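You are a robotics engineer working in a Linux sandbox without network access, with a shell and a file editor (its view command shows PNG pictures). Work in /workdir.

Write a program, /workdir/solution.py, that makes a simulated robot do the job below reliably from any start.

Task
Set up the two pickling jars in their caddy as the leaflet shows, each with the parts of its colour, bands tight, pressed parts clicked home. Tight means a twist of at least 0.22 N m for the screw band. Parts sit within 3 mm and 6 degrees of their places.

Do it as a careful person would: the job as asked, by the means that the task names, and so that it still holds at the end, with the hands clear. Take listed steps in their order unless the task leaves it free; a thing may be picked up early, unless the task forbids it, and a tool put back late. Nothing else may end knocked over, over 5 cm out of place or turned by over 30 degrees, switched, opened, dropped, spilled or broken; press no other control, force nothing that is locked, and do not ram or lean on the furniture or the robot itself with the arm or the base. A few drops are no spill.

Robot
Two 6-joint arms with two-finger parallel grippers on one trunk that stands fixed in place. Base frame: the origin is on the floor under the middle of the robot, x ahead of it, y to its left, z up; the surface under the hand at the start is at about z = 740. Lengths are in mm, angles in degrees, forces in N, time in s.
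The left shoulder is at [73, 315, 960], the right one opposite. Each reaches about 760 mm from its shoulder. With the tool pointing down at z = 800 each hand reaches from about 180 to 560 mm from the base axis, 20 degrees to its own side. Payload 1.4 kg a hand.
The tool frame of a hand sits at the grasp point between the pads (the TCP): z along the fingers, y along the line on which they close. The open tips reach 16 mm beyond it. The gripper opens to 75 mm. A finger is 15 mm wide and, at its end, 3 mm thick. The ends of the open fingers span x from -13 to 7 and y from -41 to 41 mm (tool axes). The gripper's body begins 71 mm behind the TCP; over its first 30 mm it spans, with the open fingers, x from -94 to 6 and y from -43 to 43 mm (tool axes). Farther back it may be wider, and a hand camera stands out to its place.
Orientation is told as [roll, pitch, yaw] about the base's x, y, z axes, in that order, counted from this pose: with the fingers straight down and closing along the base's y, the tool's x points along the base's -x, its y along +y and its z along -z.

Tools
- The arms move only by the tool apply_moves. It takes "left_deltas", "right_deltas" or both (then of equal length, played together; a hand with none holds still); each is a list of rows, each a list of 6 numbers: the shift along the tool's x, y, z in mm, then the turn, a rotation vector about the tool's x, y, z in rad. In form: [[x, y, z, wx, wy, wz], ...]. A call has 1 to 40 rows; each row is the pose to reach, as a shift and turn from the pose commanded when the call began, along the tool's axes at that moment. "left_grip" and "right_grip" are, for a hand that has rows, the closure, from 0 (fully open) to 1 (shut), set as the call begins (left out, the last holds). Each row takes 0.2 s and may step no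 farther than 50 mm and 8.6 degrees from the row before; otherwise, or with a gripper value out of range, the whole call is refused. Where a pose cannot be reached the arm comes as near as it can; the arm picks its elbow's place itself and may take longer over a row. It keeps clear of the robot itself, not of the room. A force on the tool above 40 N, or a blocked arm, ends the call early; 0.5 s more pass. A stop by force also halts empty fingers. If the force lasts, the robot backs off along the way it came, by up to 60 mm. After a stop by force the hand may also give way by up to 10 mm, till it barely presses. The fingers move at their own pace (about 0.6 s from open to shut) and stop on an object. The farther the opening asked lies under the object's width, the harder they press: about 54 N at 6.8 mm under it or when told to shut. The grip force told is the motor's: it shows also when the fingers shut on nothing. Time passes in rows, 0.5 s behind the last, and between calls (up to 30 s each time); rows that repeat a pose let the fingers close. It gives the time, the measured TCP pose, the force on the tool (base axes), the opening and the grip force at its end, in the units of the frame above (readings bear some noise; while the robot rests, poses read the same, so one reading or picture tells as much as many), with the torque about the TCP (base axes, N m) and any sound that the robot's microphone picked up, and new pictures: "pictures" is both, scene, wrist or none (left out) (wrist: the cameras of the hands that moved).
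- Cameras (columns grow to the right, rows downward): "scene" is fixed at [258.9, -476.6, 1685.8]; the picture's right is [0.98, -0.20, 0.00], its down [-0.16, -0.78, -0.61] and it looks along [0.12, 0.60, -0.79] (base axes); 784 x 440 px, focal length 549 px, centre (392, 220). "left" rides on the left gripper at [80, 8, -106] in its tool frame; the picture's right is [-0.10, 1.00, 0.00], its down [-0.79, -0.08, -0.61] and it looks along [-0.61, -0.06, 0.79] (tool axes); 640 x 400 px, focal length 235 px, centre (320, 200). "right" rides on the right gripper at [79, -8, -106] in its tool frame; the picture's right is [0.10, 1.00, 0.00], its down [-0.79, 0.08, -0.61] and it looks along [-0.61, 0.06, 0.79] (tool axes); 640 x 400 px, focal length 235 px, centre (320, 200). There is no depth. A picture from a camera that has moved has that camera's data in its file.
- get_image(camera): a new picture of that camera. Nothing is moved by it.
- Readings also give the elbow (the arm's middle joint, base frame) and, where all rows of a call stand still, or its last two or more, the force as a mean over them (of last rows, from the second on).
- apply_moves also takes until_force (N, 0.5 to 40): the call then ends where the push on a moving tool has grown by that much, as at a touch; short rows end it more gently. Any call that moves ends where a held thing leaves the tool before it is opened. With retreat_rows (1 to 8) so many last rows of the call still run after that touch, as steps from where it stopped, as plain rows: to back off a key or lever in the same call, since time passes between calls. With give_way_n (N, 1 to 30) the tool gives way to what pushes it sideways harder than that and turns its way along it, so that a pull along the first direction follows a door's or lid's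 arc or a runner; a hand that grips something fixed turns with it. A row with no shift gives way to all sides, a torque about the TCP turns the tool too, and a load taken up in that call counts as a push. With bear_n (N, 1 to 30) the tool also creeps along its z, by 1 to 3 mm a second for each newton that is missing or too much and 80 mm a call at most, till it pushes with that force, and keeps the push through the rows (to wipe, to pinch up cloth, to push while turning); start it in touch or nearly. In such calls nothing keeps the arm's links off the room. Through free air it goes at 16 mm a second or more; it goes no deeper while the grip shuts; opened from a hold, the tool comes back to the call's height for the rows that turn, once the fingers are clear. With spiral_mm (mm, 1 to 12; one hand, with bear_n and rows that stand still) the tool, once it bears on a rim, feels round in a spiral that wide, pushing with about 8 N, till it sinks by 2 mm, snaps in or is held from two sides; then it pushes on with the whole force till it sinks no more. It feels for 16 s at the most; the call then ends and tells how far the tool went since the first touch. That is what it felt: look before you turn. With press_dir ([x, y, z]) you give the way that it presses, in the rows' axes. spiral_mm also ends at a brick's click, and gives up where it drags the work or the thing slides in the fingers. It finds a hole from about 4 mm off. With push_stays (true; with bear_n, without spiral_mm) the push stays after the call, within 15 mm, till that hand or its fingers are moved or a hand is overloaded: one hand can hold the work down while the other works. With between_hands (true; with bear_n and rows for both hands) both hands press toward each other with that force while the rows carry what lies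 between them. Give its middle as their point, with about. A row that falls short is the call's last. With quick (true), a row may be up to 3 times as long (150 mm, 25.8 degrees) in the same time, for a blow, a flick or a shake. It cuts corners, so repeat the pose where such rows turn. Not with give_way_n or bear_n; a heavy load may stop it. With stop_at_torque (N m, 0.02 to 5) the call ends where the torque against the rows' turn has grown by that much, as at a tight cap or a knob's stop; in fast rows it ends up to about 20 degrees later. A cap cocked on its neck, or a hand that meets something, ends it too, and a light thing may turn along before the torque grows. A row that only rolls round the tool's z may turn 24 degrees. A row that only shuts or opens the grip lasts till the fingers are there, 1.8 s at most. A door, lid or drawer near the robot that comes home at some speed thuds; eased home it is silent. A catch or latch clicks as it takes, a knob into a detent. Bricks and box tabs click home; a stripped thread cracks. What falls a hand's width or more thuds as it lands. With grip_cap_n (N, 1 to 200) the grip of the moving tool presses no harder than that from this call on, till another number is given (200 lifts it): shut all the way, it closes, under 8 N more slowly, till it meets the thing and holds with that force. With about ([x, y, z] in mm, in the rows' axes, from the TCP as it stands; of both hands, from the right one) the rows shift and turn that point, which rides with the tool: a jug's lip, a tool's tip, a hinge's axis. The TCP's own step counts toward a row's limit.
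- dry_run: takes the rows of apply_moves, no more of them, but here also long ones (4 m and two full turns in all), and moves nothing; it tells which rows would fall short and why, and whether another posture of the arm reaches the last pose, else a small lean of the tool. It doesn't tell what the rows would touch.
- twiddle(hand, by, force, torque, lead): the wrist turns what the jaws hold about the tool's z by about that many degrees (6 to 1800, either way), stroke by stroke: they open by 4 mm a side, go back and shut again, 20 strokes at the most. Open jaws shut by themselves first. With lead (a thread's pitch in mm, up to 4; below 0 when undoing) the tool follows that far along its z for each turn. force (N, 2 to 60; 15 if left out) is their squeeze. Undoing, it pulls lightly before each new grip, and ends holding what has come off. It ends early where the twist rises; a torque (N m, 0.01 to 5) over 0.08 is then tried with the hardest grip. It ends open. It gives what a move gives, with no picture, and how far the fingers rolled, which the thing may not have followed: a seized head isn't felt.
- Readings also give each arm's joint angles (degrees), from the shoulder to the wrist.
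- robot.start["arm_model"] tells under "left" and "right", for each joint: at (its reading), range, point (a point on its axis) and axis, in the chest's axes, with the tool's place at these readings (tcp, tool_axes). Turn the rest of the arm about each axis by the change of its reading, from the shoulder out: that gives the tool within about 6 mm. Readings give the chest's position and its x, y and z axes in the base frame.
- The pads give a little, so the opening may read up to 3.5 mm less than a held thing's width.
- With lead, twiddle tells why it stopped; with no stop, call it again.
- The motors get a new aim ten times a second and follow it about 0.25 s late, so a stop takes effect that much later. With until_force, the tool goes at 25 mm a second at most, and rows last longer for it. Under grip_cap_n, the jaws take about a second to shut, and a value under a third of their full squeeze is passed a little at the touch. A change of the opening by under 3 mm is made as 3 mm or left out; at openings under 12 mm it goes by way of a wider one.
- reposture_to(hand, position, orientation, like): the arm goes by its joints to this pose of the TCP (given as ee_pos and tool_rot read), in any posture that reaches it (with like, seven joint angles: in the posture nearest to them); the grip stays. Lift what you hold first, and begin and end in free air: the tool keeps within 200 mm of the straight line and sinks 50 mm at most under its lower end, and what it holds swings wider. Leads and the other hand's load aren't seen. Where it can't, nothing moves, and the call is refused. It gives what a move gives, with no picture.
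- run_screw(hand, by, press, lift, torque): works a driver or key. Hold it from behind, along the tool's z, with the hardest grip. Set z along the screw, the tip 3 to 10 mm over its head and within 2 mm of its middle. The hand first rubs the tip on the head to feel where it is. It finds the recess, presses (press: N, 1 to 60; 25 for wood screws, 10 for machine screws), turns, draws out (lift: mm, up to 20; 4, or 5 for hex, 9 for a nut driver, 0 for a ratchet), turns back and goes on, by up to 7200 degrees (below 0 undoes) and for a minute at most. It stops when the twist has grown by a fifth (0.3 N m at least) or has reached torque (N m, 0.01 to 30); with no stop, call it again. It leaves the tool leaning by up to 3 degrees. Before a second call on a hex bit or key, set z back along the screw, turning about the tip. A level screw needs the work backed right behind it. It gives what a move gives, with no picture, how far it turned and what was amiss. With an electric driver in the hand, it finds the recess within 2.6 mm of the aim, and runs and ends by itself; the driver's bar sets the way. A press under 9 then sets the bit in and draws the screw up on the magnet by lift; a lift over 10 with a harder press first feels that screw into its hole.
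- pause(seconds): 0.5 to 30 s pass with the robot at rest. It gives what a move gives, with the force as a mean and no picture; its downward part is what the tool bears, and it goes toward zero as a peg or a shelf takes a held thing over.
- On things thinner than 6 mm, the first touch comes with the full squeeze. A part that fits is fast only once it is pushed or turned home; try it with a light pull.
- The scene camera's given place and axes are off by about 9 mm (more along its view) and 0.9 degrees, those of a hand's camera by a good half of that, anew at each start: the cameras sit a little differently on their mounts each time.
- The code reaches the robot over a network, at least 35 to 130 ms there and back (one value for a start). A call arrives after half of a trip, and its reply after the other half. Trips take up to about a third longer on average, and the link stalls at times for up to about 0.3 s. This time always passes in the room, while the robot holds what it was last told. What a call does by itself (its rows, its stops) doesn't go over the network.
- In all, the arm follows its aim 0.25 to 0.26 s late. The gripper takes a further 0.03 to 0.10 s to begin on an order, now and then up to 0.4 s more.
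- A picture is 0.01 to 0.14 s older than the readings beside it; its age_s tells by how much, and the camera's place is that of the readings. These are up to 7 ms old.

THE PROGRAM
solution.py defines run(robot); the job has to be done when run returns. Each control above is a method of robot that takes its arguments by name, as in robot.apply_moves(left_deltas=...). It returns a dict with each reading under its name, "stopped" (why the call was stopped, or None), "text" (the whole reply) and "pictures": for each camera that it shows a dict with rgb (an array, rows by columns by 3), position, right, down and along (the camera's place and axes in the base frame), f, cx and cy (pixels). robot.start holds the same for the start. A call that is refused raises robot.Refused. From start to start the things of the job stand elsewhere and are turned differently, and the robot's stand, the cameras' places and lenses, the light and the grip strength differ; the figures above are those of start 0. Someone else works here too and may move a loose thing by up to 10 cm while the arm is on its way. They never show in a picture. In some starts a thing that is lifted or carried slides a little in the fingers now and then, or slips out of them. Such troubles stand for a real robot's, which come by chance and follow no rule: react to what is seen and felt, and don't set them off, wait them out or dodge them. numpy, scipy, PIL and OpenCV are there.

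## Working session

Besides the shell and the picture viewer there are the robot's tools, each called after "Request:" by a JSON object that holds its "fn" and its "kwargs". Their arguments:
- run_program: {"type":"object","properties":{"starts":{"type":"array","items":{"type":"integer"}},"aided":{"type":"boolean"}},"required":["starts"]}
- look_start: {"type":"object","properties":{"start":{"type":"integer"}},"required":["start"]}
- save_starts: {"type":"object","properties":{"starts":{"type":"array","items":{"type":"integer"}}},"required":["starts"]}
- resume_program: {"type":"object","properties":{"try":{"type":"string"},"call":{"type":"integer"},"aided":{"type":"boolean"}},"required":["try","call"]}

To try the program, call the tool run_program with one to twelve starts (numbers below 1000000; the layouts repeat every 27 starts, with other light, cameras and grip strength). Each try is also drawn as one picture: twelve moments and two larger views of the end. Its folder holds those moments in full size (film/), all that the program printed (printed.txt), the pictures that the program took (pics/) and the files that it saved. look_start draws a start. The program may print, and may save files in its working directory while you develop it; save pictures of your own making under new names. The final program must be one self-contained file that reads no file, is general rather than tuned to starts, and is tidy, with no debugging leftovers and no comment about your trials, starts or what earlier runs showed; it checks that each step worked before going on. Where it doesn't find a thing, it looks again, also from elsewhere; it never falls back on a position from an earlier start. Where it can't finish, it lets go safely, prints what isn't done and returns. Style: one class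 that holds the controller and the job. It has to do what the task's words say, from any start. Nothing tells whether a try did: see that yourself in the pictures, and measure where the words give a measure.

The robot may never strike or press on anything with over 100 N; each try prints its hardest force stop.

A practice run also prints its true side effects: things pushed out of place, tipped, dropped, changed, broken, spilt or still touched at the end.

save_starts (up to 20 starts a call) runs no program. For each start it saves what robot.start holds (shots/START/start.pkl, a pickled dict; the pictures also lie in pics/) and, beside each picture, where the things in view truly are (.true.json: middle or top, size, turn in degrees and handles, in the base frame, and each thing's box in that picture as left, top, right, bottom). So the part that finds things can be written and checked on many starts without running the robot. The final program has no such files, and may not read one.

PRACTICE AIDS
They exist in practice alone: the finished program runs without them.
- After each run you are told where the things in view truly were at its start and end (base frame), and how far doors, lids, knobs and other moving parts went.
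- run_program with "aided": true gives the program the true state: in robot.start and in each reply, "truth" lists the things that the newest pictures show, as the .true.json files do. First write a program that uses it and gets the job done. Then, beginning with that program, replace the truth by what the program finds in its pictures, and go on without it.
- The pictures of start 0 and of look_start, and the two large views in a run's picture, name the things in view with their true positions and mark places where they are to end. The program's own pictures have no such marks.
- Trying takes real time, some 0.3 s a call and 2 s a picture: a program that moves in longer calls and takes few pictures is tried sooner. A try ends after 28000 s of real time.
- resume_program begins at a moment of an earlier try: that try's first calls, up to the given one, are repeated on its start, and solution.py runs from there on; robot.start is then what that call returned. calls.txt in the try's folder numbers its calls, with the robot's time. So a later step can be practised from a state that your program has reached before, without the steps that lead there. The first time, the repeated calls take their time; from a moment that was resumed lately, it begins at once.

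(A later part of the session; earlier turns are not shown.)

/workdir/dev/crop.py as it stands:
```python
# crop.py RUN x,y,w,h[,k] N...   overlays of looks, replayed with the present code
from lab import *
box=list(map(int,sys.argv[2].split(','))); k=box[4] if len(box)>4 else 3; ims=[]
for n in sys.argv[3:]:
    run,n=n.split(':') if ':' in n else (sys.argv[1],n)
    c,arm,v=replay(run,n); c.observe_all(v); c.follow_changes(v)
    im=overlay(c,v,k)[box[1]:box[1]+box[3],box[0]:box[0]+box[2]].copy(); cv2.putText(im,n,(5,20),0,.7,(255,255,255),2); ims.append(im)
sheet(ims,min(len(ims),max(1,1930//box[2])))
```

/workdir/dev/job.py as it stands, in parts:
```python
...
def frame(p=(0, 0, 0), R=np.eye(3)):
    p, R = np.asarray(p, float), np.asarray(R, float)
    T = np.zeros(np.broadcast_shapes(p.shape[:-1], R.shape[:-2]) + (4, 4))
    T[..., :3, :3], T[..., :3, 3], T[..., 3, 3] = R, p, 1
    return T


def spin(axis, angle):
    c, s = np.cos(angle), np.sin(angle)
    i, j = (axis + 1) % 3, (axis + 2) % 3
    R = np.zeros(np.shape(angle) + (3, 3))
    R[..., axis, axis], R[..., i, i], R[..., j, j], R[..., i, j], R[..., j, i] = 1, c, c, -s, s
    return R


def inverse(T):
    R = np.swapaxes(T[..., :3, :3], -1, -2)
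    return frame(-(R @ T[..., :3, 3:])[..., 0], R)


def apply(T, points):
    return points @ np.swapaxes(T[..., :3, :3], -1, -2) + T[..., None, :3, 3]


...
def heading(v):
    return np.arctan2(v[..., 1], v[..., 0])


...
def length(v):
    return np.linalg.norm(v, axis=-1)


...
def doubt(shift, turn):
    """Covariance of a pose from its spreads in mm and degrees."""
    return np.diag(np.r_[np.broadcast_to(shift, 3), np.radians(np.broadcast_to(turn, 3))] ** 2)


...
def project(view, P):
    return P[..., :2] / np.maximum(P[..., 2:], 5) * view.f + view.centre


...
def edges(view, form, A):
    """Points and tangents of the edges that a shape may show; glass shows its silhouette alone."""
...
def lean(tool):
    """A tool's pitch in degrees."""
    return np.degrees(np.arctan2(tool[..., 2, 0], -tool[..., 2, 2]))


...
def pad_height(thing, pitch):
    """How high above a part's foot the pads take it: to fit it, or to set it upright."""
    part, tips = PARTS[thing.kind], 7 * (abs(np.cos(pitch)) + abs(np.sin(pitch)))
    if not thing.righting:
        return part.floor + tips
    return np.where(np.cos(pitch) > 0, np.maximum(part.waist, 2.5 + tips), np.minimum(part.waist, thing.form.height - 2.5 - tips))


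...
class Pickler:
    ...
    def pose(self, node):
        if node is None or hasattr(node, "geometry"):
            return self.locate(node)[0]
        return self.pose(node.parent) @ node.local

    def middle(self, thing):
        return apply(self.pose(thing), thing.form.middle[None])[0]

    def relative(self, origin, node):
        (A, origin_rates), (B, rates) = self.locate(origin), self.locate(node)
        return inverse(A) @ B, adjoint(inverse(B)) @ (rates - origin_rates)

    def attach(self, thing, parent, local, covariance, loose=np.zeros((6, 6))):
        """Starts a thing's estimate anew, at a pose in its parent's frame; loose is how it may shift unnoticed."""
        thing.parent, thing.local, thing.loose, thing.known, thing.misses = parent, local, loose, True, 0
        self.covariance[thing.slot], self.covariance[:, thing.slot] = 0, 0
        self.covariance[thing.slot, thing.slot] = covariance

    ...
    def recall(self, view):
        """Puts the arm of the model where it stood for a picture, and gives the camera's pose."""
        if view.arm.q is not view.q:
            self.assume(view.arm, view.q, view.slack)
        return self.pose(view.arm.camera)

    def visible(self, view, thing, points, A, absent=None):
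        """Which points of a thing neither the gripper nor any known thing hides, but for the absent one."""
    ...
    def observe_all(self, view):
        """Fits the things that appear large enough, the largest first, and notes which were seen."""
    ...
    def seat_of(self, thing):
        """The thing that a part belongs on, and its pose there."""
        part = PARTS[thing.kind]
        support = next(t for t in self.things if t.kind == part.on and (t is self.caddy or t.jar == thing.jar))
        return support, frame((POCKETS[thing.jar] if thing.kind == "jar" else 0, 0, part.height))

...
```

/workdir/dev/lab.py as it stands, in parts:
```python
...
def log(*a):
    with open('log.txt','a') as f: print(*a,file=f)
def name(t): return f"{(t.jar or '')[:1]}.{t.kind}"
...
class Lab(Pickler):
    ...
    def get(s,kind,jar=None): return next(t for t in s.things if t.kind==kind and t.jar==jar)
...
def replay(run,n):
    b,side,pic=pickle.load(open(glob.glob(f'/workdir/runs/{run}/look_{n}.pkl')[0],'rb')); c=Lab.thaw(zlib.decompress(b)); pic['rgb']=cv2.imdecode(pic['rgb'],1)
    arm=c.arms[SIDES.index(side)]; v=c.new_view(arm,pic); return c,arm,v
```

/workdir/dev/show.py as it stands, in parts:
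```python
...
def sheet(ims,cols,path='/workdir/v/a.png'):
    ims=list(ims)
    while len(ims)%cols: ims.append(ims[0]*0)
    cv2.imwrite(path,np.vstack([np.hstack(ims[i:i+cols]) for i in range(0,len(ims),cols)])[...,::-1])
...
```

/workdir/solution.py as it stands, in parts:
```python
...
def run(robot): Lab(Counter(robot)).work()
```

Request:
{"fn": "run_program", "kwargs": {"starts": [30,42,52,53,29,34,37,36]}}

```text
start 30: the program ran to its end; ended at 1856 s after 1201 calls; force stops 0; side effects: none; picture: runs/031_start30/film.png
truly, at the start (base frame, mm): jar caddy middle [555.0, -200.0, 757.0], turned -90.0 degrees; cabbage jar middle [496.0, 116.0, 791.0], turned 149.0 degrees; pickle weight middle [557.0, 5.0, 754.0], turned 159.0 degrees; purple jar lid middle [488.0, 230.0, 749.0], turned -119.0 degrees; float bell middle [432.0, -79.0, 755.0], turned -91.0 degrees; carrot jar middle [620.0, -420.0, 791.0], turned -74.0 degrees; pickle weight middle [398.0, -507.0, 754.0], turned -116.0 degrees; orange jar lid middle [413.0, -356.0, 749.0], turned -177.0 degrees; float bell middle [643.0, -203.0, 755.0], turned -13.0 degrees; wooden tamper middle [389.0, -171.0, 803.0], turned -106.0 degrees; screw band middle [591.0, 196.0, 747.0], turned 9.0 degrees; purple grommet middle [696.0, -164.0, 748.0], turned 91.0 degrees; purple airlock middle [571.0, 300.0, 756.0], turned 170.0 degrees; purple dust cap middle [738.0, 175.0, 747.0], turned -50.0 degrees; screw band middle [504.0, -618.0, 747.0], turned 43.0 degrees; orange grommet middle [389.0, -270.0, 748.0], turned -15.0 degrees
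truly, at the end (base frame, mm): jar caddy middle [555.0, -200.0, 757.0], turned -90.0 degrees; cabbage jar middle [555.0, -132.0, 801.0], turned -92.0 degrees; pickle weight middle [554.0, -133.0, 837.0], turned 143.0 degrees; purple jar lid middle [554.0, -132.0, 856.0], turned -161.0 degrees; float bell middle [554.0, -132.0, 901.0], turned -94.0 degrees; carrot jar middle [555.0, -268.0, 801.0], turned -92.0 degrees; pickle weight middle [553.0, -268.0, 837.0], turned -88.0 degrees; orange jar lid middle [554.0, -268.0, 856.0], turned -179.0 degrees; float bell middle [552.0, -269.0, 901.0], turned 2.0 degrees; wooden tamper middle [554.0, -200.0, 802.0], turned -135.0 degrees; screw band middle [555.0, -132.0, 849.0], turned -133.0 degrees; purple grommet middle [554.0, -132.0, 866.0], turned 62.0 degrees; purple airlock middle [554.0, -132.0, 890.0], turned -49.0 degrees; purple dust cap middle [554.0, -132.0, 916.0], turned -96.0 degrees; screw band middle [555.0, -268.0, 849.0], turned -23.0 degrees; orange grommet middle [554.0, -268.0, 866.0], turned -11.0 degrees
orange jar: it doesn't go in
orange jar: it doesn't go in
purple grommet: it doesn't go in
purple grommet: it doesn't go home
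purple airlock: stopped in row 7 (left hand): the held thing left the tool; the commanded pose is now the measured one
Both jars are set up.

start 42: the program ran to its end; ended at 1415 s after 875 calls; force stops 0; side effects: none; picture: runs/031_start42/film.png
truly, at the start (base frame, mm): jar caddy middle [552.0, -143.0, 757.0], turned -104.0 degrees; cabbage jar middle [396.0, 277.0, 791.0], turned -96.0 degrees; pickle weight middle [353.0, -289.0, 754.0], turned 39.0 degrees; purple jar lid middle [562.0, 56.0, 749.0], turned -36.0 degrees; float bell middle [326.0, -80.0, 755.0], turned 52.0 degrees; carrot jar middle [501.0, -540.0, 791.0], turned -1.0 degrees; pickle weight middle [466.0, -342.0, 754.0], turned 157.0 degrees; orange jar lid middle [317.0, -455.0, 749.0], turned -52.0 degrees; float bell middle [605.0, -315.0, 755.0], turned 87.0 degrees; wooden tamper middle [313.0, -147.0, 803.0], turned -90.0 degrees; screw band middle [732.0, 113.0, 747.0], turned 141.0 degrees; purple grommet middle [426.0, -120.0, 748.0], turned -30.0 degrees; purple airlock middle [372.0, 194.0, 756.0], turned -137.0 degrees; purple dust cap middle [611.0, 221.0, 747.0], turned 71.0 degrees; screw band middle [431.0, -459.0, 747.0], turned 168.0 degrees; orange grommet middle [602.0, -507.0, 748.0], turned -97.0 degrees
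truly, at the end (base frame, mm): jar caddy middle [551.0, -142.0, 757.0], turned -104.0 degrees; cabbage jar middle [567.0, -76.0, 801.0], turned -105.0 degrees; pickle weight middle [566.0, -76.0, 837.0], turned 54.0 degrees; purple jar lid middle [568.0, -76.0, 856.0], turned -54.0 degrees; float bell middle [568.0, -76.0, 901.0], turned 125.0 degrees; carrot jar middle [535.0, -208.0, 801.0], turned -105.0 degrees; pickle weight middle [535.0, -207.0, 837.0], turned 172.0 degrees; orange jar lid middle [534.0, -208.0, 856.0], turned -8.0 degrees; float bell middle [533.0, -210.0, 901.0], turned 102.0 degrees; wooden tamper middle [550.0, -142.0, 802.0], turned -149.0 degrees; screw band middle [567.0, -76.0, 849.0], turned 47.0 degrees; purple grommet middle [568.0, -76.0, 866.0], turned -38.0 degrees; purple airlock middle [568.0, -76.0, 890.0], turned 146.0 degrees; purple dust cap middle [568.0, -76.0, 916.0], turned 10.0 degrees; screw band middle [535.0, -208.0, 849.0], turned 88.0 degrees; orange grommet middle [534.0, -208.0, 866.0], turned -64.0 degrees
orange band: it isn't seen where it was
Both jars are set up.

start 52: the program ran to its end; ended at 2016 s after 1299 calls; force stops 0; side effects: none; picture: runs/031_start52/film.png
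truly, at the start (base frame, mm): jar caddy middle [588.0, -54.0, 757.0], turned -95.0 degrees; cabbage jar middle [645.0, 143.0, 791.0], turned -94.0 degrees; pickle weight middle [540.0, 166.0, 754.0], turned 122.0 degrees; purple jar lid middle [429.0, -23.0, 749.0], turned -179.0 degrees; float bell middle [470.0, 117.0, 755.0], turned 136.0 degrees; carrot jar middle [660.0, -254.0, 791.0], turned -175.0 degrees; pickle weight middle [388.0, -412.0, 754.0], turned -150.0 degrees; orange jar lid middle [414.0, -253.0, 749.0], turned -170.0 degrees; float bell middle [548.0, -269.0, 755.0], turned 89.0 degrees; wooden tamper middle [414.0, -109.0, 803.0], turned -122.0 degrees; screw band middle [472.0, 346.0, 747.0], turned 150.0 degrees; purple grommet middle [412.0, 49.0, 748.0], turned 30.0 degrees; purple airlock middle [425.0, 215.0, 756.0], turned -82.0 degrees; purple dust cap middle [727.0, 236.0, 747.0], turned -126.0 degrees; screw band middle [762.0, -394.0, 747.0], turned -127.0 degrees; orange grommet middle [543.0, -399.0, 748.0], turned 10.0 degrees
truly, at the end (base frame, mm): jar caddy middle [588.0, -54.0, 757.0], turned -94.0 degrees; cabbage jar middle [592.0, 14.0, 801.0], turned -94.0 degrees; pickle weight middle [591.0, 14.0, 837.0], turned 101.0 degrees; purple jar lid middle [592.0, 14.0, 856.0], turned -170.0 degrees; float bell middle [426.0, 34.0, 750.0], turned 57.0 degrees; carrot jar middle [582.0, -122.0, 801.0], turned -94.0 degrees; pickle weight middle [581.0, -123.0, 837.0], turned -95.0 degrees; orange jar lid middle [581.0, -122.0, 856.0], turned -175.0 degrees; wooden tamper middle [414.0, -109.0, 803.0], turned -122.0 degrees; screw band middle [592.0, 14.0, 849.0], turned 20.0 degrees; purple grommet middle [592.0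, 14.0, 866.0], turned 48.0 degrees; purple airlock middle [592.0, 14.0, 890.0], turned 161.0 degrees; purple dust cap middle [690.0, 248.0, 747.0], turned -127.0 degrees; screw band middle [582.0, -122.0, 849.0], turned 164.0 degrees; orange grommet middle [678.0, -19.0, 757.0], turned -178.0 degrees; orange airlock middle [679.0, -43.0, 756.0], turned -180.0 degrees
purple band: a pose is out of reach
purple band: there is no room to turn it
purple band: there is no room to turn it
orange grommet: stopped in row 8 (right hand): the arm was blocked (hand on something outside); the commanded pose is now the measured one
purple airlock: things stand otherwise than planned
purple bell: things stand otherwise than planned
purple bell: there is no way to take it there
orange bell: it doesn't go in
orange bell: it doesn't go in
purple bell: stopped in row 1 (right hand): the held thing left the tool; the commanded pose is now the measured one
purple bell: it isn't seen where it was
purple bell: it isn't seen where it was
purple bell: it doesn't go in
purple bell: it isn't seen where it was
purple bell: it isn't seen where it was
purple bell: it can't be found
Not done: purple bell, purple cap, orange cap, tamper

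start 53: the program ran to its end; ended at 1509 s after 909 calls; force stops 0; side effects: none; picture: runs/031_start53/film.png
truly, at the start (base frame, mm): jar caddy middle [556.0, -194.0, 757.0], turned -91.0 degrees; cabbage jar middle [421.0, -151.0, 791.0], turned -100.0 degrees; pickle weight middle [392.0, -451.0, 754.0], turned -136.0 degrees; purple jar lid middle [389.0, 22.0, 749.0], turned -31.0 degrees; float bell middle [710.0, -96.0, 755.0], turned -54.0 degrees; carrot jar middle [356.0, -560.0, 791.0], turned 173.0 degrees; pickle weight middle [384.0, -69.0, 754.0], turned -69.0 degrees; orange jar lid middle [650.0, -674.0, 749.0], turned -144.0 degrees; float bell middle [712.0, -203.0, 755.0], turned 99.0 degrees; wooden tamper middle [450.0, -305.0, 803.0], turned -81.0 degrees; screw band middle [591.0, -6.0, 747.0], turned -92.0 degrees; purple grommet middle [580.0, 253.0, 748.0], turned 143.0 degrees; purple airlock middle [475.0, 123.0, 756.0], turned -145.0 degrees; purple dust cap middle [481.0, 228.0, 747.0], turned -58.0 degrees; screw band middle [503.0, -469.0, 747.0], turned -152.0 degrees; orange grommet middle [549.0, -367.0, 748.0], turned -121.0 degrees
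truly, at the end (base frame, mm): jar caddy middle [556.0, -195.0, 757.0], turned -91.0 degrees; cabbage jar middle [558.0, -127.0, 801.0], turned -94.0 degrees; pickle weight middle [554.0, -262.0, 837.0], turned -108.0 degrees; purple jar lid middle [558.0, -127.0, 856.0], turned -65.0 degrees; float bell middle [558.0, -128.0, 901.0], turned -102.0 degrees; carrot jar middle [554.0, -262.0, 801.0], turned -93.0 degrees; pickle weight middle [557.0, -128.0, 837.0], turned -88.0 degrees; orange jar lid middle [555.0, -263.0, 856.0], turned -119.0 degrees; float bell middle [552.0, -264.0, 901.0], turned 41.0 degrees; wooden tamper middle [557.0, -194.0, 802.0], turned -83.0 degrees; screw band middle [558.0, -127.0, 849.0], turned 167.0 degrees; purple grommet middle [558.0, -127.0, 866.0], turned 82.0 degrees; purple airlock middle [558.0, -127.0, 890.0], turned 144.0 degrees; purple dust cap middle [558.0, -127.0, 916.0], turned -109.0 degrees; screw band middle [554.0, -262.0, 849.0], turned 112.0 degrees; orange grommet middle [555.0, -263.0, 866.0], turned -123.0 degrees
purple bell: it isn't seen where it was
purple bell: it doesn't go in
Both jars are set up.

start 29: the program ran to its end; ended at 1485 s after 899 calls; force stops 0; side effects: none; picture: runs/031_start29/film.png
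truly, at the start (base frame, mm): jar caddy middle [463.0, 207.0, 757.0], turned -99.0 degrees; cabbage jar middle [421.0, 447.0, 791.0], turned -80.0 degrees; pickle weight middle [362.0, 2.0, 754.0], turned -130.0 degrees; purple jar lid middle [412.0, 571.0, 749.0], turned -94.0 degrees; float bell middle [351.0, 300.0, 755.0], turned -178.0 degrees; carrot jar middle [415.0, -209.0, 791.0], turned -11.0 degrees; pickle weight middle [484.0, -35.0, 754.0], turned 10.0 degrees; orange jar lid middle [283.0, -63.0, 749.0], turned 29.0 degrees; float bell middle [319.0, -166.0, 755.0], turned -76.0 degrees; wooden tamper middle [277.0, 221.0, 803.0], turned -127.0 degrees; screw band middle [291.0, 461.0, 747.0], turned -133.0 degrees; purple grommet middle [292.0, 587.0, 748.0], turned -18.0 degrees; purple airlock middle [516.0, 410.0, 756.0], turned 39.0 degrees; purple dust cap middle [645.0, 543.0, 747.0], turned -110.0 degrees; screw band middle [371.0, -98.0, 747.0], turned 5.0 degrees; orange grommet middle [545.0, -22.0, 748.0], turned 89.0 degrees
truly, at the end (base frame, mm): jar caddy middle [463.0, 207.0, 757.0], turned -99.0 degrees; cabbage jar middle [473.0, 274.0, 801.0], turned -99.0 degrees; pickle weight middle [472.0, 274.0, 837.0], turned -92.0 degrees; purple jar lid middle [472.0, 274.0, 856.0], turned -119.0 degrees; float bell middle [472.0, 273.0, 901.0], turned -154.0 degrees; carrot jar middle [452.0, 140.0, 801.0], turned -101.0 degrees; pickle weight middle [452.0, 142.0, 837.0], turned 32.0 degrees; orange jar lid middle [453.0, 140.0, 856.0], turned 17.0 degrees; float bell middle [452.0, 140.0, 901.0], turned -43.0 degrees; wooden tamper middle [462.0, 208.0, 802.0], turned -61.0 degrees; screw band middle [473.0, 274.0, 849.0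], turned 91.0 degrees; purple grommet middle [472.0, 274.0, 866.0], turned -65.0 degrees; purple airlock middle [472.0, 274.0, 890.0], turned 107.0 degrees; purple dust cap middle [472.0, 274.0, 916.0], turned -140.0 degrees; screw band middle [452.0, 140.0, 849.0], turned -56.0 degrees; orange grommet middle [453.0, 140.0, 866.0], turned 85.0 degrees
orange lid: it doesn't go in
orange airlock: it doesn't go home
orange airlock: it doesn't go home
orange airlock: it isn't seen where it was
purple bell: things stand otherwise than planned
Both jars are set up.

start 34: the program ran to its end; ended at 1487 s after 845 calls; force stops 0; side effects: none; picture: runs/031_start34/film.png
truly, at the start (base frame, mm): jar caddy middle [435.0, -173.0, 757.0], turned 92.0 degrees; cabbage jar middle [572.0, 184.0, 791.0], turned -51.0 degrees; pickle weight middle [582.0, -59.0, 754.0], turned -40.0 degrees; purple jar lid middle [673.0, 79.0, 749.0], turned -39.0 degrees; float bell middle [315.0, 113.0, 755.0], turned -176.0 degrees; carrot jar middle [570.0, -408.0, 791.0], turned -179.0 degrees; pickle weight middle [386.0, 7.0, 754.0], turned -12.0 degrees; orange jar lid middle [419.0, -374.0, 749.0], turned -178.0 degrees; float bell middle [504.0, -368.0, 755.0], turned -173.0 degrees; wooden tamper middle [320.0, -331.0, 803.0], turned -67.0 degrees; screw band middle [271.0, -208.0, 747.0], turned -110.0 degrees; purple grommet middle [516.0, 28.0, 748.0], turned 13.0 degrees; purple airlock middle [573.0, -306.0, 756.0], turned -162.0 degrees; purple dust cap middle [315.0, -86.0, 747.0], turned -144.0 degrees; screw band middle [437.0, -590.0, 747.0], turned -130.0 degrees; orange grommet middle [260.0, -346.0, 748.0], turned 75.0 degrees
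truly, at the end (base frame, mm): jar caddy middle [435.0, -173.0, 757.0], turned 92.0 degrees; cabbage jar middle [438.0, -240.0, 801.0], turned 91.0 degrees; pickle weight middle [437.0, -241.0, 837.0], turned -85.0 degrees; purple jar lid middle [437.0, -241.0, 856.0], turned -97.0 degrees; float bell middle [431.0, -105.0, 901.0], turned 156.0 degrees; carrot jar middle [432.0, -105.0, 801.0], turned 91.0 degrees; pickle weight middle [431.0, -105.0, 837.0], turned -27.0 degrees; orange jar lid middle [432.0, -105.0, 856.0], turned -161.0 degrees; float bell middle [434.0, -240.0, 901.0], turned -169.0 degrees; wooden tamper middle [435.0, -173.0, 802.0], turned -20.0 degrees; screw band middle [432.0, -105.0, 849.0], turned 147.0 degrees; purple grommet middle [437.0, -241.0, 866.0], turned -5.0 degrees; purple airlock middle [437.0, -241.0, 890.0], turned 96.0 degrees; purple dust cap middle [437.0, -241.0, 916.0], turned 173.0 degrees; screw band middle [438.0, -240.0, 849.0], turned -163.0 degrees; orange grommet middle [432.0, -105.0, 866.0], turned -126.0 degrees
orange jar: it isn't seen where it was
orange grommet: no clear path
orange grommet: no clear path
orange grommet: no clear path
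purple bell: stopped in row 5 (right hand): the held thing left the tool; the commanded pose is now the measured one
Both jars are set up.

start 37: the program ran to its end; ended at 1584 s after 773 calls; force stops 0; side effects: none; picture: runs/031_start37/film.png
truly, at the start (base frame, mm): jar caddy middle [367.0, 165.0, 757.0], turned 84.0 degrees; cabbage jar middle [229.0, 442.0, 791.0], turned -147.0 degrees; pickle weight middle [191.0, 309.0, 754.0], turned 48.0 degrees; purple jar lid middle [351.0, 398.0, 749.0], turned -153.0 degrees; float bell middle [505.0, 359.0, 755.0], turned 67.0 degrees; carrot jar middle [335.0, -317.0, 791.0], turned -144.0 degrees; pickle weight middle [322.0, -98.0, 754.0], turned 99.0 degrees; orange jar lid middle [254.0, -225.0, 749.0], turned 95.0 degrees; float bell middle [233.0, 113.0, 755.0], turned 49.0 degrees; wooden tamper middle [250.0, 204.0, 803.0], turned -87.0 degrees; screw band middle [561.0, 478.0, 747.0], turned -68.0 degrees; purple grommet middle [254.0, 260.0, 748.0], turned 164.0 degrees; purple airlock middle [404.0, 590.0, 756.0], turned -113.0 degrees; purple dust cap middle [353.0, 508.0, 747.0], turned -161.0 degrees; screw band middle [522.0, 50.0, 747.0], turned 129.0 degrees; orange grommet middle [229.0, -125.0, 748.0], turned 91.0 degrees
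truly, at the end (base frame, mm): jar caddy middle [366.0, 164.0, 757.0], turned 84.0 degrees; cabbage jar middle [359.0, 97.0, 801.0], turned 82.0 degrees; purple jar lid middle [359.0, 98.0, 856.0], turned 170.0 degrees; float bell middle [505.0, 359.0, 755.0], turned 67.0 degrees; carrot jar middle [373.0, 231.0, 801.0], turned 84.0 degrees; orange jar lid middle [373.0, 232.0, 856.0], turned 149.0 degrees; screw band middle [373.0, 231.0, 849.0], turned 178.0 degrees; purple grommet middle [359.0, 98.0, 866.0], turned 74.0 degrees; screw band middle [359.0, 97.0, 849.0], turned 35.0 degrees; orange grommet middle [373.0, 232.0, 866.0], turned -164.0 degrees; orange airlock middle [252.0, -126.0, 756.0], turned -157.0 degrees; orange dust cap middle [223.0, -49.0, 747.0], turned -77.0 degrees; airlock rest middle [455.0, -150.0, 751.0], turned -90.0 degrees
orange airlock: it isn't seen where it was
orange airlock: it doesn't go in
orange airlock: it isn't seen where it was
orange airlock: no clear path
orange airlock: no clear path
orange airlock: no clear path
orange airlock: no clear path
orange airlock: no clear path
orange airlock: no clear path
orange airlock: no clear path
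orange airlock: no clear path
orange airlock: no clear path
orange airlock: no clear path
orange airlock: no clear path
orange airlock: no clear path
orange airlock: no clear path
purple airlock: no clear path
purple airlock: no clear path
purple airlock: no clear path
purple airlock: no clear path
purple airlock: no clear path
purple airlock: no clear path
purple airlock: no clear path
purple airlock: no clear path
purple airlock: no clear path
purple airlock: no clear path
purple airlock: no clear path
purple airlock: no clear path
purple airlock: no clear path
purple airlock: no clear path
purple airlock: no clear path
purple airlock: no clear path
orange airlock: no clear path
orange airlock: no clear path
orange airlock: no clear path
orange airlock: no clear path
orange airlock: no clear path
orange airlock: no clear path
orange airlock: no clear path
orange airlock: no clear path
orange airlock: no clear path
orange airlock: no clear path
orange airlock: no clear path
orange airlock: no clear path
orange airlock: no clear path
orange airlock: no clear path
orange airlock: no clear path
orange airlock: no clear path
purple airlock: no clear path
purple airlock: no clear path
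purple airlock: no clear path
purple airlock: no clear path
purple airlock: no clear path
purple airlock: no clear path
purple airlock: no clear path
purple airlock: no clear path
purple airlock: no clear path
purple airlock: no clear path
purple airlock: no clear path
purple airlock: no clear path
purple airlock: no clear path
purple airlock: no clear path
purple airlock: no clear path
purple airlock: no clear path
withdrawing: no clear path
withdrawing: no clear path
withdrawing: no clear path
withdrawing: no clear path
Not done: purple airlock, orange airlock, orange bell, purple bell, purple cap, orange cap, tamper

start 36: the program ran to its end; ended at 1145 s after 669 calls; force stops 0; side effects: none; picture: runs/031_start36/film.png
truly, at the start (base frame, mm): jar caddy middle [448.0, -148.0, 757.0], turned -95.0 degrees; cabbage jar middle [281.0, 238.0, 791.0], turned 115.0 degrees; pickle weight middle [637.0, 107.0, 754.0], turned 143.0 degrees; purple jar lid middle [509.0, 53.0, 749.0], turned -136.0 degrees; float bell middle [603.0, -26.0, 755.0], turned -93.0 degrees; carrot jar middle [531.0, -344.0, 791.0], turned -109.0 degrees; pickle weight middle [350.0, -484.0, 754.0], turned 133.0 degrees; orange jar lid middle [584.0, -480.0, 749.0], turned 66.0 degrees; float bell middle [424.0, -504.0, 755.0], turned -56.0 degrees; wooden tamper middle [299.0, -268.0, 803.0], turned -119.0 degrees; screw band middle [385.0, 151.0, 747.0], turned -133.0 degrees; purple grommet middle [376.0, 29.0, 748.0], turned 11.0 degrees; purple airlock middle [566.0, -207.0, 756.0], turned 23.0 degrees; purple dust cap middle [305.0, -100.0, 747.0], turned 25.0 degrees; screw band middle [317.0, -619.0, 747.0], turned 140.0 degrees; orange grommet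 middle [598.0, -335.0, 748.0], turned 112.0 degrees
truly, at the end (base frame, mm): jar caddy middle [448.0, -148.0, 757.0], turned -95.0 degrees; cabbage jar middle [454.0, -80.0, 801.0], turned -97.0 degrees; pickle weight middle [454.0, -81.0, 837.0], turned 121.0 degrees; purple jar lid middle [455.0, -80.0, 856.0], turned -145.0 degrees; float bell middle [455.0, -81.0, 902.0], turned -117.0 degrees; carrot jar middle [442.0, -217.0, 801.0], turned -96.0 degrees; pickle weight middle [440.0, -217.0, 837.0], turned 172.0 degrees; orange jar lid middle [442.0, -216.0, 856.0], turned 73.0 degrees; float bell middle [441.0, -216.0, 901.0], turned -19.0 degrees; wooden tamper middle [448.0, -148.0, 802.0], turned 176.0 degrees; screw band middle [454.0, -80.0, 849.0], turned 109.0 degrees; purple grommet middle [455.0, -80.0, 866.0], turned 5.0 degrees; purple airlock middle [455.0, -80.0, 890.0], turned 160.0 degrees; purple dust cap middle [455.0, -80.0, 916.0], turned 17.0 degrees; screw band middle [442.0, -217.0, 849.0], turned 100.0 degrees; orange grommet middle [442.0, -216.0, 866.0], turned 122.0 degrees
Both jars are set up.
```

```bash
cd /workdir; for s in 30 53 34 42 29 36; do echo "### $s"; grep -E 'bell' runs/031_start$s/log.txt | grep -E 'plan .*held|DONE' | cut -c1-140; done; echo; awk '/== o.bell/{f=1} /== p.cap|== o.cap/{if(f)exit} f' runs/031_start30/log.txt | cut -c1-230
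```

```text
### 30
 plan o.bell right cost 0.6 held -> seat [ 548. -263.  924.] yaw 12 lean -30 (0.0s)
 DONE o.bell [-0.6 -0.2 -0.4] tilt 0.3 
 plan p.bell right cost 0.6 held -> seat [ 547. -129.  925.] yaw 28 lean -30 (0.0s)
 DONE p.bell [ 0.2 -0.2  0.1] tilt 0.2 
### 53
 plan p.bell right cost 2.1 held -> seat [ 555. -138.  929.] yaw 9 lean -46 (0.0s)
 plan p.bell right cost 8.6 held -> RELAY [ 430. -419.  780.] yaw -17 lean -48 (1.6s)
 plan p.bell right cost 0.7 held -> seat [ 558. -137.  926.] yaw 23 lean -30 (0.0s)
 DONE p.bell [ 0.4 -0.5 -0.2] tilt 0.3 
 plan o.bell right cost 1.5 held -> seat [ 547. -272.  928.] yaw 11 lean -41 (0.0s)
 DONE o.bell [-0.6 -1.7 -0.2] tilt 0.3 
### 34
 plan p.bell right cost 0.1 held -> seat [ 430. -245.  927.] yaw 16 lean -15 (0.0s)
 plan p.bell right cost 0.5 held -> seat [ 430. -241.  925.] yaw -29 lean -15 (0.0s)
 DONE p.bell [-1.  -1.2 -0.8] tilt 0.1 
 plan o.bell right cost 0.2 held -> seat [ 428. -110.  927.] yaw 33 lean -20 (0.0s)
 DONE o.bell [-0.6  0.1  0. ] tilt 0.3 
### 42
 plan p.bell right cost 1.0 held -> seat [568. -81. 927.] yaw 28 lean -35 (0.0s)
 DONE p.bell [0.2 0.3 0.3] tilt 0.1 
 plan o.bell right cost 0.4 held -> seat [ 532. -210.  926.] yaw 15 lean -25 (0.0s)
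 DONE o.bell [-0.5 -1.3 -0.7] tilt 0.4 
### 29
 plan p.bell left cost 0.1 held -> seat [469. 274. 926.] yaw 0 lean -15 (0.0s)
 DONE p.bell [-0.9  0.1 -0.6] tilt 0.5 
 plan o.bell left cost 0.2 held -> seat [447. 143. 926.] yaw -29 lean -20 (0.0s)
 DONE o.bell [ 0.  -0.1  0.1] tilt 0.5 
### 36
 plan p.bell right cost 1.0 held -> seat [457. -87. 930.] yaw 36 lean -35 (0.0s)
 DONE p.bell [-0.3 -0.9  0.7] tilt 0.1 
 plan o.bell right cost 0.1 held -> seat [ 444. -221.  927.] yaw 7 lean -15 (0.0s)
 DONE o.bell [ 0.2  0.4 -0.5] tilt 0.3 

== o.bell at call 1000 t 1570.5 real 7112
 plan o.bell right cost 4.5 [ 639. -195.  781.] yaw -0 lean -30 -> seat [ 550. -263.  927.] yaw 12 lean -30 (0.0s)
   look 1003: o.bell(59,0.78,0.68)
   look 1006: o.jar!(78,0.00,0.39) o.bell(54,0.83,0.69) .caddy(215,0.86,0.64)
  close_on [1006-1012]  F [ 0.3  0.2 -0. ] Mz 0.03 w 20.9
   look 1014: o.bell(85,0.55,0.64)
 plan o.bell right cost 0.6 held -> seat [ 548. -263.  924.] yaw 12 lean -30 (0.0s)
   look 1016: o.airlock(165,0.76,0.75) o.bell(85,0.66,0.65) off [-2.7  2.3 45.3] tilt 1.0
   look 1020: o.airlock(164,0.72,0.78) o.bell(87,0.64,0.65) off [ 0.   0.4 37.2] tilt 0.1
   look 1028: o.lid(33,1.00,0.63) o.band(161,0.86,0.78) o.grommet(15,1.00,1.00) o.airlock(134,0.60,0.75) o.bell(84,0.61,0.69) off [ 0.5 -0.4 13.9] tilt 0.3
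  insert [1014-1028] off [ 0.5 -0.4 13.9] tilt 0.3 F [-0.1  0.   2.1] Mz 0.01 w 20.9
   look 1032: o.grommet(15,1.00,0.83) o.airlock(118,0.63,0.86) o.bell(72,0.99,0.71)
  leave [1028-1032]  F [-1.1  0.  -0.9] Mz -0.03 w 31.9
== o.bell at call 1032 t 1609.0 real 7149
 DONE o.bell [-0.6 -0.2 -0.4] tilt 0.3 
== p.bell at call 1032 t 1609.0 real 7149
 plan p.bell right cost 1.3 [426. -76. 781.] yaw 30 lean -30 -> seat [ 549. -128.  927.] yaw 28 lean -30 (0.1s)
   look 1035: p.bell(70,1.00,0.75)
   look 1040: p.bell(86,1.00,0.73)
  close_on [1040-1046]  F [-0.   0.4 -0.1] Mz -0.01 w 20.7
   look 1048: p.bell(79,0.89,0.71)
 plan p.bell right cost 0.6 held -> seat [ 547. -129.  925.] yaw 28 lean -30 (0.0s)
   look 1050: p.airlock(158,0.73,0.75) p.bell(79,0.92,0.70) off [-1.4  0.9 54.6] tilt 0.4
   look 1057: p.airlock(161,0.75,0.76) p.bell(79,0.94,0.67) off [-0.4 -0.3 36.8] tilt 0.3
   look 1061: p.lid!(33,1.00,0.33) p.band(159,0.90,0.85) p.grommet(15,1.00,0.71) p.airlock(131,0.59,0.74) p.bell(77,0.88,0.69) off [ 0.2  0.  12.9] tilt 0.1
  insert [1048-1061] off [ 0.2  0.  12.9] tilt 0.1 F [2.1 1.5 0.9] Mz -0.01 w 20.7
   look 1065: p.grommet(12,1.00,0.64) p.airlock(120,0.52,0.74) p.bell(71,0.97,0.73)
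  leave [1061-1065]  F [ 0.2 -0.4 -0.3] Mz 0.0 w 31.7
== p.bell at call 1065 t 1649.7 real 7184
 DONE p.bell [ 0.2 -0.2  0.1] tilt 0.2 
```

```bash
cd /workdir/dev; python crop.py 031_start30 720,380,480,480,3 1028 1032 031_start34:$(grep -B3 'DONE p.bell' ../runs/031_start34/log.txt | grep -o 'look [0-9]*' | tail -1 | cut -d' ' -f2) 031_start53:$(grep -B3 'DONE o.bell' ../runs/031_start53/log.txt | grep -o 'look [0-9]*' | tail -1 | cut -d' ' -f2) && echo ok; cat > zoom.py <<'E'
# zoom.py NAME size RUN:N ... : raw and overlaid close-ups round a thing
from lab import *
ims=[];raw=[]; nm=sys.argv[1]; half=float(sys.argv[2]); W=int(os.environ.get('W',380))
for a in sys.argv[3:]:
    if ':' in a: run,n=a.split(':')
    else: n=a
    c,arm,v=replay(run,n)
    if not os.environ.get('PRE'): c.observe_all(v)
    t=next(t for t in c.things if name(t)==nm); cam=c.recall(v); P=apply(inverse(cam),c.middle(t)[None]); uv=project(v,P)[0]; r=half*v.f/P[0,2]; k=W/2/r
    M=np.array([[-k,0,W/2+k*uv[0]],[0,-k,W/2+k*uv[1]]]); im=cv2.warpAffine((255*(v.rgb/255.)**.75).astype(np.uint8),M,(W,W),flags=cv2.INTER_CUBIC); ov=im.copy()
    for o in c.things:
        if o.known:
            A=inverse(cam)@c.pose(o); X,_=edges(v,o.form,A); X=X[c.visible(v,o,X,A)]
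            for p in project(v,apply(A,X))@M[:,:2].T+M[:,2]: cv2.circle(ov,tuple(np.rint(p).astype(int).tolist()),1,((0,255,0) if o.seen is not False else (255,0,0)) if o is t else (0,200,255),-1)
    cv2.putText(im,f'{run[-2:]}:{n}',(5,20),0,.6,(255,255,0),2); raw.append(im); ims.append(ov)
n=max(1,min(len(ims),1920//W)); rows=[]
for i in range(0,len(ims),n):
    pad=[ims[0]*0]*(n-len(ims[i:i+n])); rows+=raw[i:i+n]+pad+([] if os.environ.get('RAW') else ims[i:i+n]+pad)
sheet(rows,n)
E
rm ../v/a.png; python zoom.py o.bell 32 031_start30:1020 1028 1032 031_start53:$(grep -B3 'DONE o.bell' ../runs/031_start53/log.txt | grep -o 'look [0-9]*' | tail -1 | cut -d' ' -f2) 031_start29:$(grep -B3 'DONE o.bell' ../runs/031_start29/log.txt | grep -o 'look [0-9]*' | tail -1 | cut -d' ' -f2)
```

```text
ok
```

View /workdir/v/a.png

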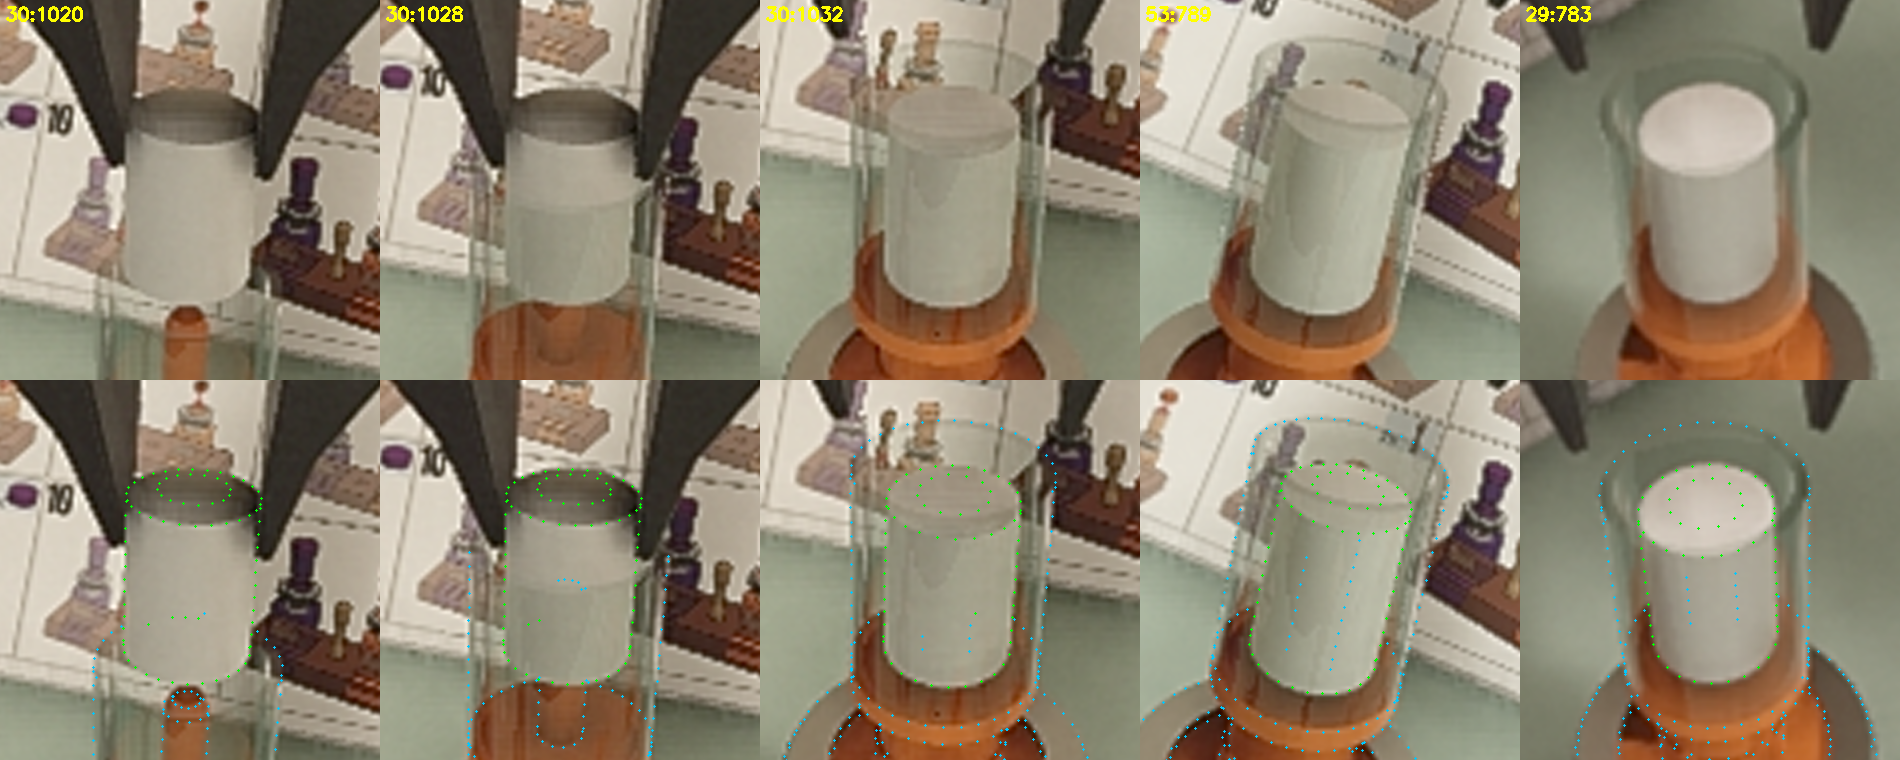

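```bash
cd /workdir/dev; cat > t7.py <<'E'
from lab import *
import re
TR={('30','p'):(0,0),('30','o'):(-2,-1),('42','p'):(0,0),('42','o'):(-1,-2),('53','p'):(0,-1),('53','o'):(-3,-1),('29','p'):(0,-1),('29','o'):(-1,0),('34','p'):(-3,1),('34','o'):(-1,0),('36','p'):(0,-1),('36','o'):(-1,0)}
for (st,col),tr in TR.items():
    run='031_start'+st; L=open(f'/workdir/runs/{run}/log.txt').read().split(f'DONE {col}.bell')[0]
    n0,n1=re.findall(r'look (\d+)',L)[-2:]
    c,arm,v=replay(run,n0); c.observe_all(v); b=arm.held; al=c.seat_of(b)[0]
    T=inverse(c.pose(al))@c.pose(arm); tips=apply(T,np.array([[5.6,12,16.1],[5.6,-12,16.1],[-7.4,12,14.6],[-7.4,-12,14.6]]))
    inhand=apply(inverse(b.local),tips[:0].reshape(0,3)); low=apply(inverse(b.local),np.array([[5.6,12,16.1]]))[0]
    d=c.pose(b)[:3,3]-c.pose(al)[:3,3]; yaw=heading(c.pose(arm)[:3,1])-np.pi/2; R=spin(2,-yaw)[:2,:2]
    A,rates=c.relative(al,b); S=np.sqrt(np.diag((c.pose(b)[:3,:3]@(rates@c.covariance@rates.T)[:3,:3]@c.pose(b)[:3,:3].T)))
    s=f"{st}{col} lean {lean(c.pose(arm)):.0f} held {R@d[:2]} z {d[2]-26:.1f} sd {S} tip over rim {tips[:2,2].min()-60:.1f} tip on bell {low[2]:.1f}"
    c,arm,v=replay(run,n1); b=next(t for t in c.things if name(t)==col+'.bell'); al=c.seat_of(b)[0]
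    c.attach(b,al,frame([0,0,26]),doubt((2,2,.1),(.3,.3,0)),doubt((2,2,0),0)); c.observe_all(v); c.observe_all(v)
    d=c.pose(b)[:3,3]-c.pose(al)[:3,3]; print(s,'| after',R@d[:2],'true',R@tr, 'airlock-lid',(c.pose(al)[:3,3]-c.pose(al.parent.parent)[:3,3]).round(1), 'jar z',c.pose(al.parent.parent.parent)[2,3].round(1))
E
python t7.py
```

```text
30p lean -30 held [ 0.19 -0.09] z 12.9 sd [0.35 0.3  0.27] tip over rim 0.8 tip on bell 21.8 | after [ 0.08 -0.25] true [0. 0.] airlock-lid [-0.4  0.  12.9] jar z 750.0
30o lean -31 held [ 0.43 -0.25] z 13.9 sd [0.38 0.26 0.24] tip over rim 0.2 tip on bell 20.3 | after [-1.22 -0.14] true [-2.16 -0.58] airlock-lid [-0.1 -0.1 12.9] jar z 750.1
42p lean -36 held [ 0.44 -0.14] z 11.4 sd [0.32 0.28 0.24] tip over rim 1.3 tip on bell 24.0 | after [ 0.45 -0.  ] true [0. 0.] airlock-lid [ 0.1  0.2 12.8] jar z 750.0
42o lean -26 held [-0.07  0.41] z 12.2 sd [0.32 0.26 0.24] tip over rim 0.8 tip on bell 22.7 | after [-1.15 -1.35] true [-1.47 -1.68] airlock-lid [-0.3 -0.1 12.8] jar z 750.0
53p lean -31 held [ 0.18 -0.69] z 12.2 sd [0.29 0.24 0.23] tip over rim 0.9 tip on bell 22.7 | after [-0.48 -0.56] true [-0.39 -0.92] airlock-lid [-0.3 -0.2 13.2] jar z 750.2
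53o lean -42 held [-0.18  0.28] z 12.4 sd [0.43 0.24 0.23] tip over rim 2.2 tip on bell 23.7 | after [-2.44 -0.38] true [-3.13 -0.42] airlock-lid [ 0.  -0.1 12.4] jar z 750.3
29p lean -15 held [0.03 0.39] z 12.4 sd [0.29 0.23 0.27] tip over rim 0.8 tip on bell 22.4 | after [-0.49  1.18] true [-0.01 -1.  ] airlock-lid [-0.7 -0.7 13.3] jar z 750.4
29o lean -21 held [0.29 0.62] z 12.6 sd [0.32 0.28 0.28] tip over rim 0.4 tip on bell 22.0 | after [ 0.05 -0.03] true [-0.88 -0.48] airlock-lid [-0.7  0.3 13. ] jar z 750.4
34p lean -15 held [-0.87 -0.48] z 13.3 sd [0.35 0.29 0.32] tip over rim 0.4 tip on bell 21.1 | after [-2.21 -0.63] true [-3.11 -0.57] airlock-lid [-0.3 -0.1 13. ] jar z 750.4
34o lean -20 held [-0.37 -0.73] z 11.5 sd [0.33 0.3  0.3 ] tip over rim 0.3 tip on bell 22.8 | after [-0.49  0.33] true [-0.84  0.54] airlock-lid [-0.4 -0.4 12.9] jar z 750.5
36p lean -36 held [-0.41 -0.11] z 11.4 sd [0.33 0.33 0.25] tip over rim 3.5 tip on bell 26.2 | after [-0.52  0.01] true [-0.58 -0.81] airlock-lid [ 0.3 -0.4 13.5] jar z 750.1
36o lean -16 held [0.22 0.25] z 10.7 sd [0.36 0.31 0.32] tip over rim 0.5 tip on bell 23.8 | after [0.06 0.38] true [-0.99  0.13] airlock-lid [-0.  -0.1 11.9] jar z 750.3
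```

```bash
cd /workdir/dev; cat > t8.py <<'E'
from lab import *
import re
kind=sys.argv[1]
for st in sys.argv[2:]:
  for col in 'po':
    run=st; L=open(f'/workdir/runs/{run}/log.txt').read().split(f'DONE {col}.{kind}')[0]; L=L[L.rfind('close_on'):]
    out=[]
    for i,n in enumerate(re.findall(r'look (\d+)',L)[:-1]):
        c,arm,v=replay(run,n); b=arm.held
        if b is None: continue
        def f():
            pad=apply(inverse(b.local),PAD[None])[0]; fw=inverse(b.local)[:3,1]; fw=np.cross(fw,UP); fw/=length(fw); return f"({-pad@fw:.1f},{pad[2]-pad_height(b,np.radians(lean(inverse(b.local)))):.1f})"
        if not out: out.append(f())
        c.observe_all(v); out.append(f())
    print(st[-2:],col,*out)
E
python t8.py bell 031_start30 031_start42 031_start53 031_start29 031_start34 031_start36;  python t8.py weight 031_start30 031_start42 031_start53 031_start29
```

```text
30 p (1.7,-1.7) (2.1,-2.0) (2.2,-2.2) (2.2,-2.2) (2.2,-2.3)
30 o (1.6,-2.9) (1.8,-3.4) (1.7,-3.6) (1.6,-3.7) (1.6,-3.8)
42 p (0.7,-0.2) (0.7,0.2) (0.6,0.0) (0.7,-0.0) (0.6,-0.1) (0.6,-0.2) (0.6,-0.2)
42 o (0.9,-1.5) (1.0,-1.3) (1.1,-1.3) (1.2,-1.3) (1.2,-1.4) (1.2,-1.4) (1.2,-1.4) (1.3,-1.4)
53 p (0.8,-1.2) (0.8,-1.1) (0.7,-1.2) (0.7,-1.3) (0.7,-1.4) (0.7,-1.4) (0.7,-1.4)
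53 o (0.7,4.0) (0.8,3.9) (5.4,1.1) (5.0,1.0) (5.6,1.2) (5.4,1.1) (5.1,1.0)
29 p (1.4,-1.7) (1.7,-1.8) (1.8,-1.7) (1.8,-1.6) (1.9,-1.6) (1.9,-1.6)
29 o (3.2,-2.4) (3.3,-2.0) (3.3,-2.1) (3.3,-2.1) (3.4,-2.1)
34 p (2.9,-3.2) (3.1,-3.0) (3.2,-3.0) (3.3,-2.9) (3.3,-2.9)
34 o (-1.2,-1.2) (-1.5,-1.0) (-1.6,-1.1) (-1.6,-1.1) (-1.7,-1.2) (-1.7,-1.2)
36 p (-1.4,3.0) (-0.9,2.6) (-1.1,2.2) (-1.2,2.1) (-1.2,2.0)
36 o (-0.4,-0.4) (-0.3,-0.3) (-0.3,-0.2) (-0.2,-0.2) (-0.2,-0.2)
30 p (0.3,-1.0) (-0.1,-1.5) (-0.1,-1.5) (-0.3,-1.6) (-0.4,-1.6) (-0.5,-1.7)
30 o (0.9,-0.9) (0.8,-1.3) (0.6,-1.5) (0.5,-1.5) (0.4,-1.6)
42 p (1.1,-1.1) (0.9,-1.3) (0.6,-1.5) (0.5,-1.6) (0.4,-1.6)
42 o (0.2,-0.1) (-0.2,-0.2) (-0.4,-0.3) (-0.4,-0.4) (-0.5,-0.4)
53 p (0.9,-1.2) (1.2,-1.7) (1.1,-1.8) (1.1,-1.8) (1.0,-1.9)
53 o (0.9,-1.8) (1.1,-1.8) (1.1,-1.7) (1.0,-1.8) (1.0,-1.8) (1.0,-1.8)
29 p (0.8,-0.1) (0.7,-0.3) (0.3,0.3) (0.1,0.5) (0.1,0.6)
29 o (-0.3,-1.4) (-0.7,-1.9) (-0.7,-2.0) (-0.8,-2.1) (-0.8,-2.1)
```

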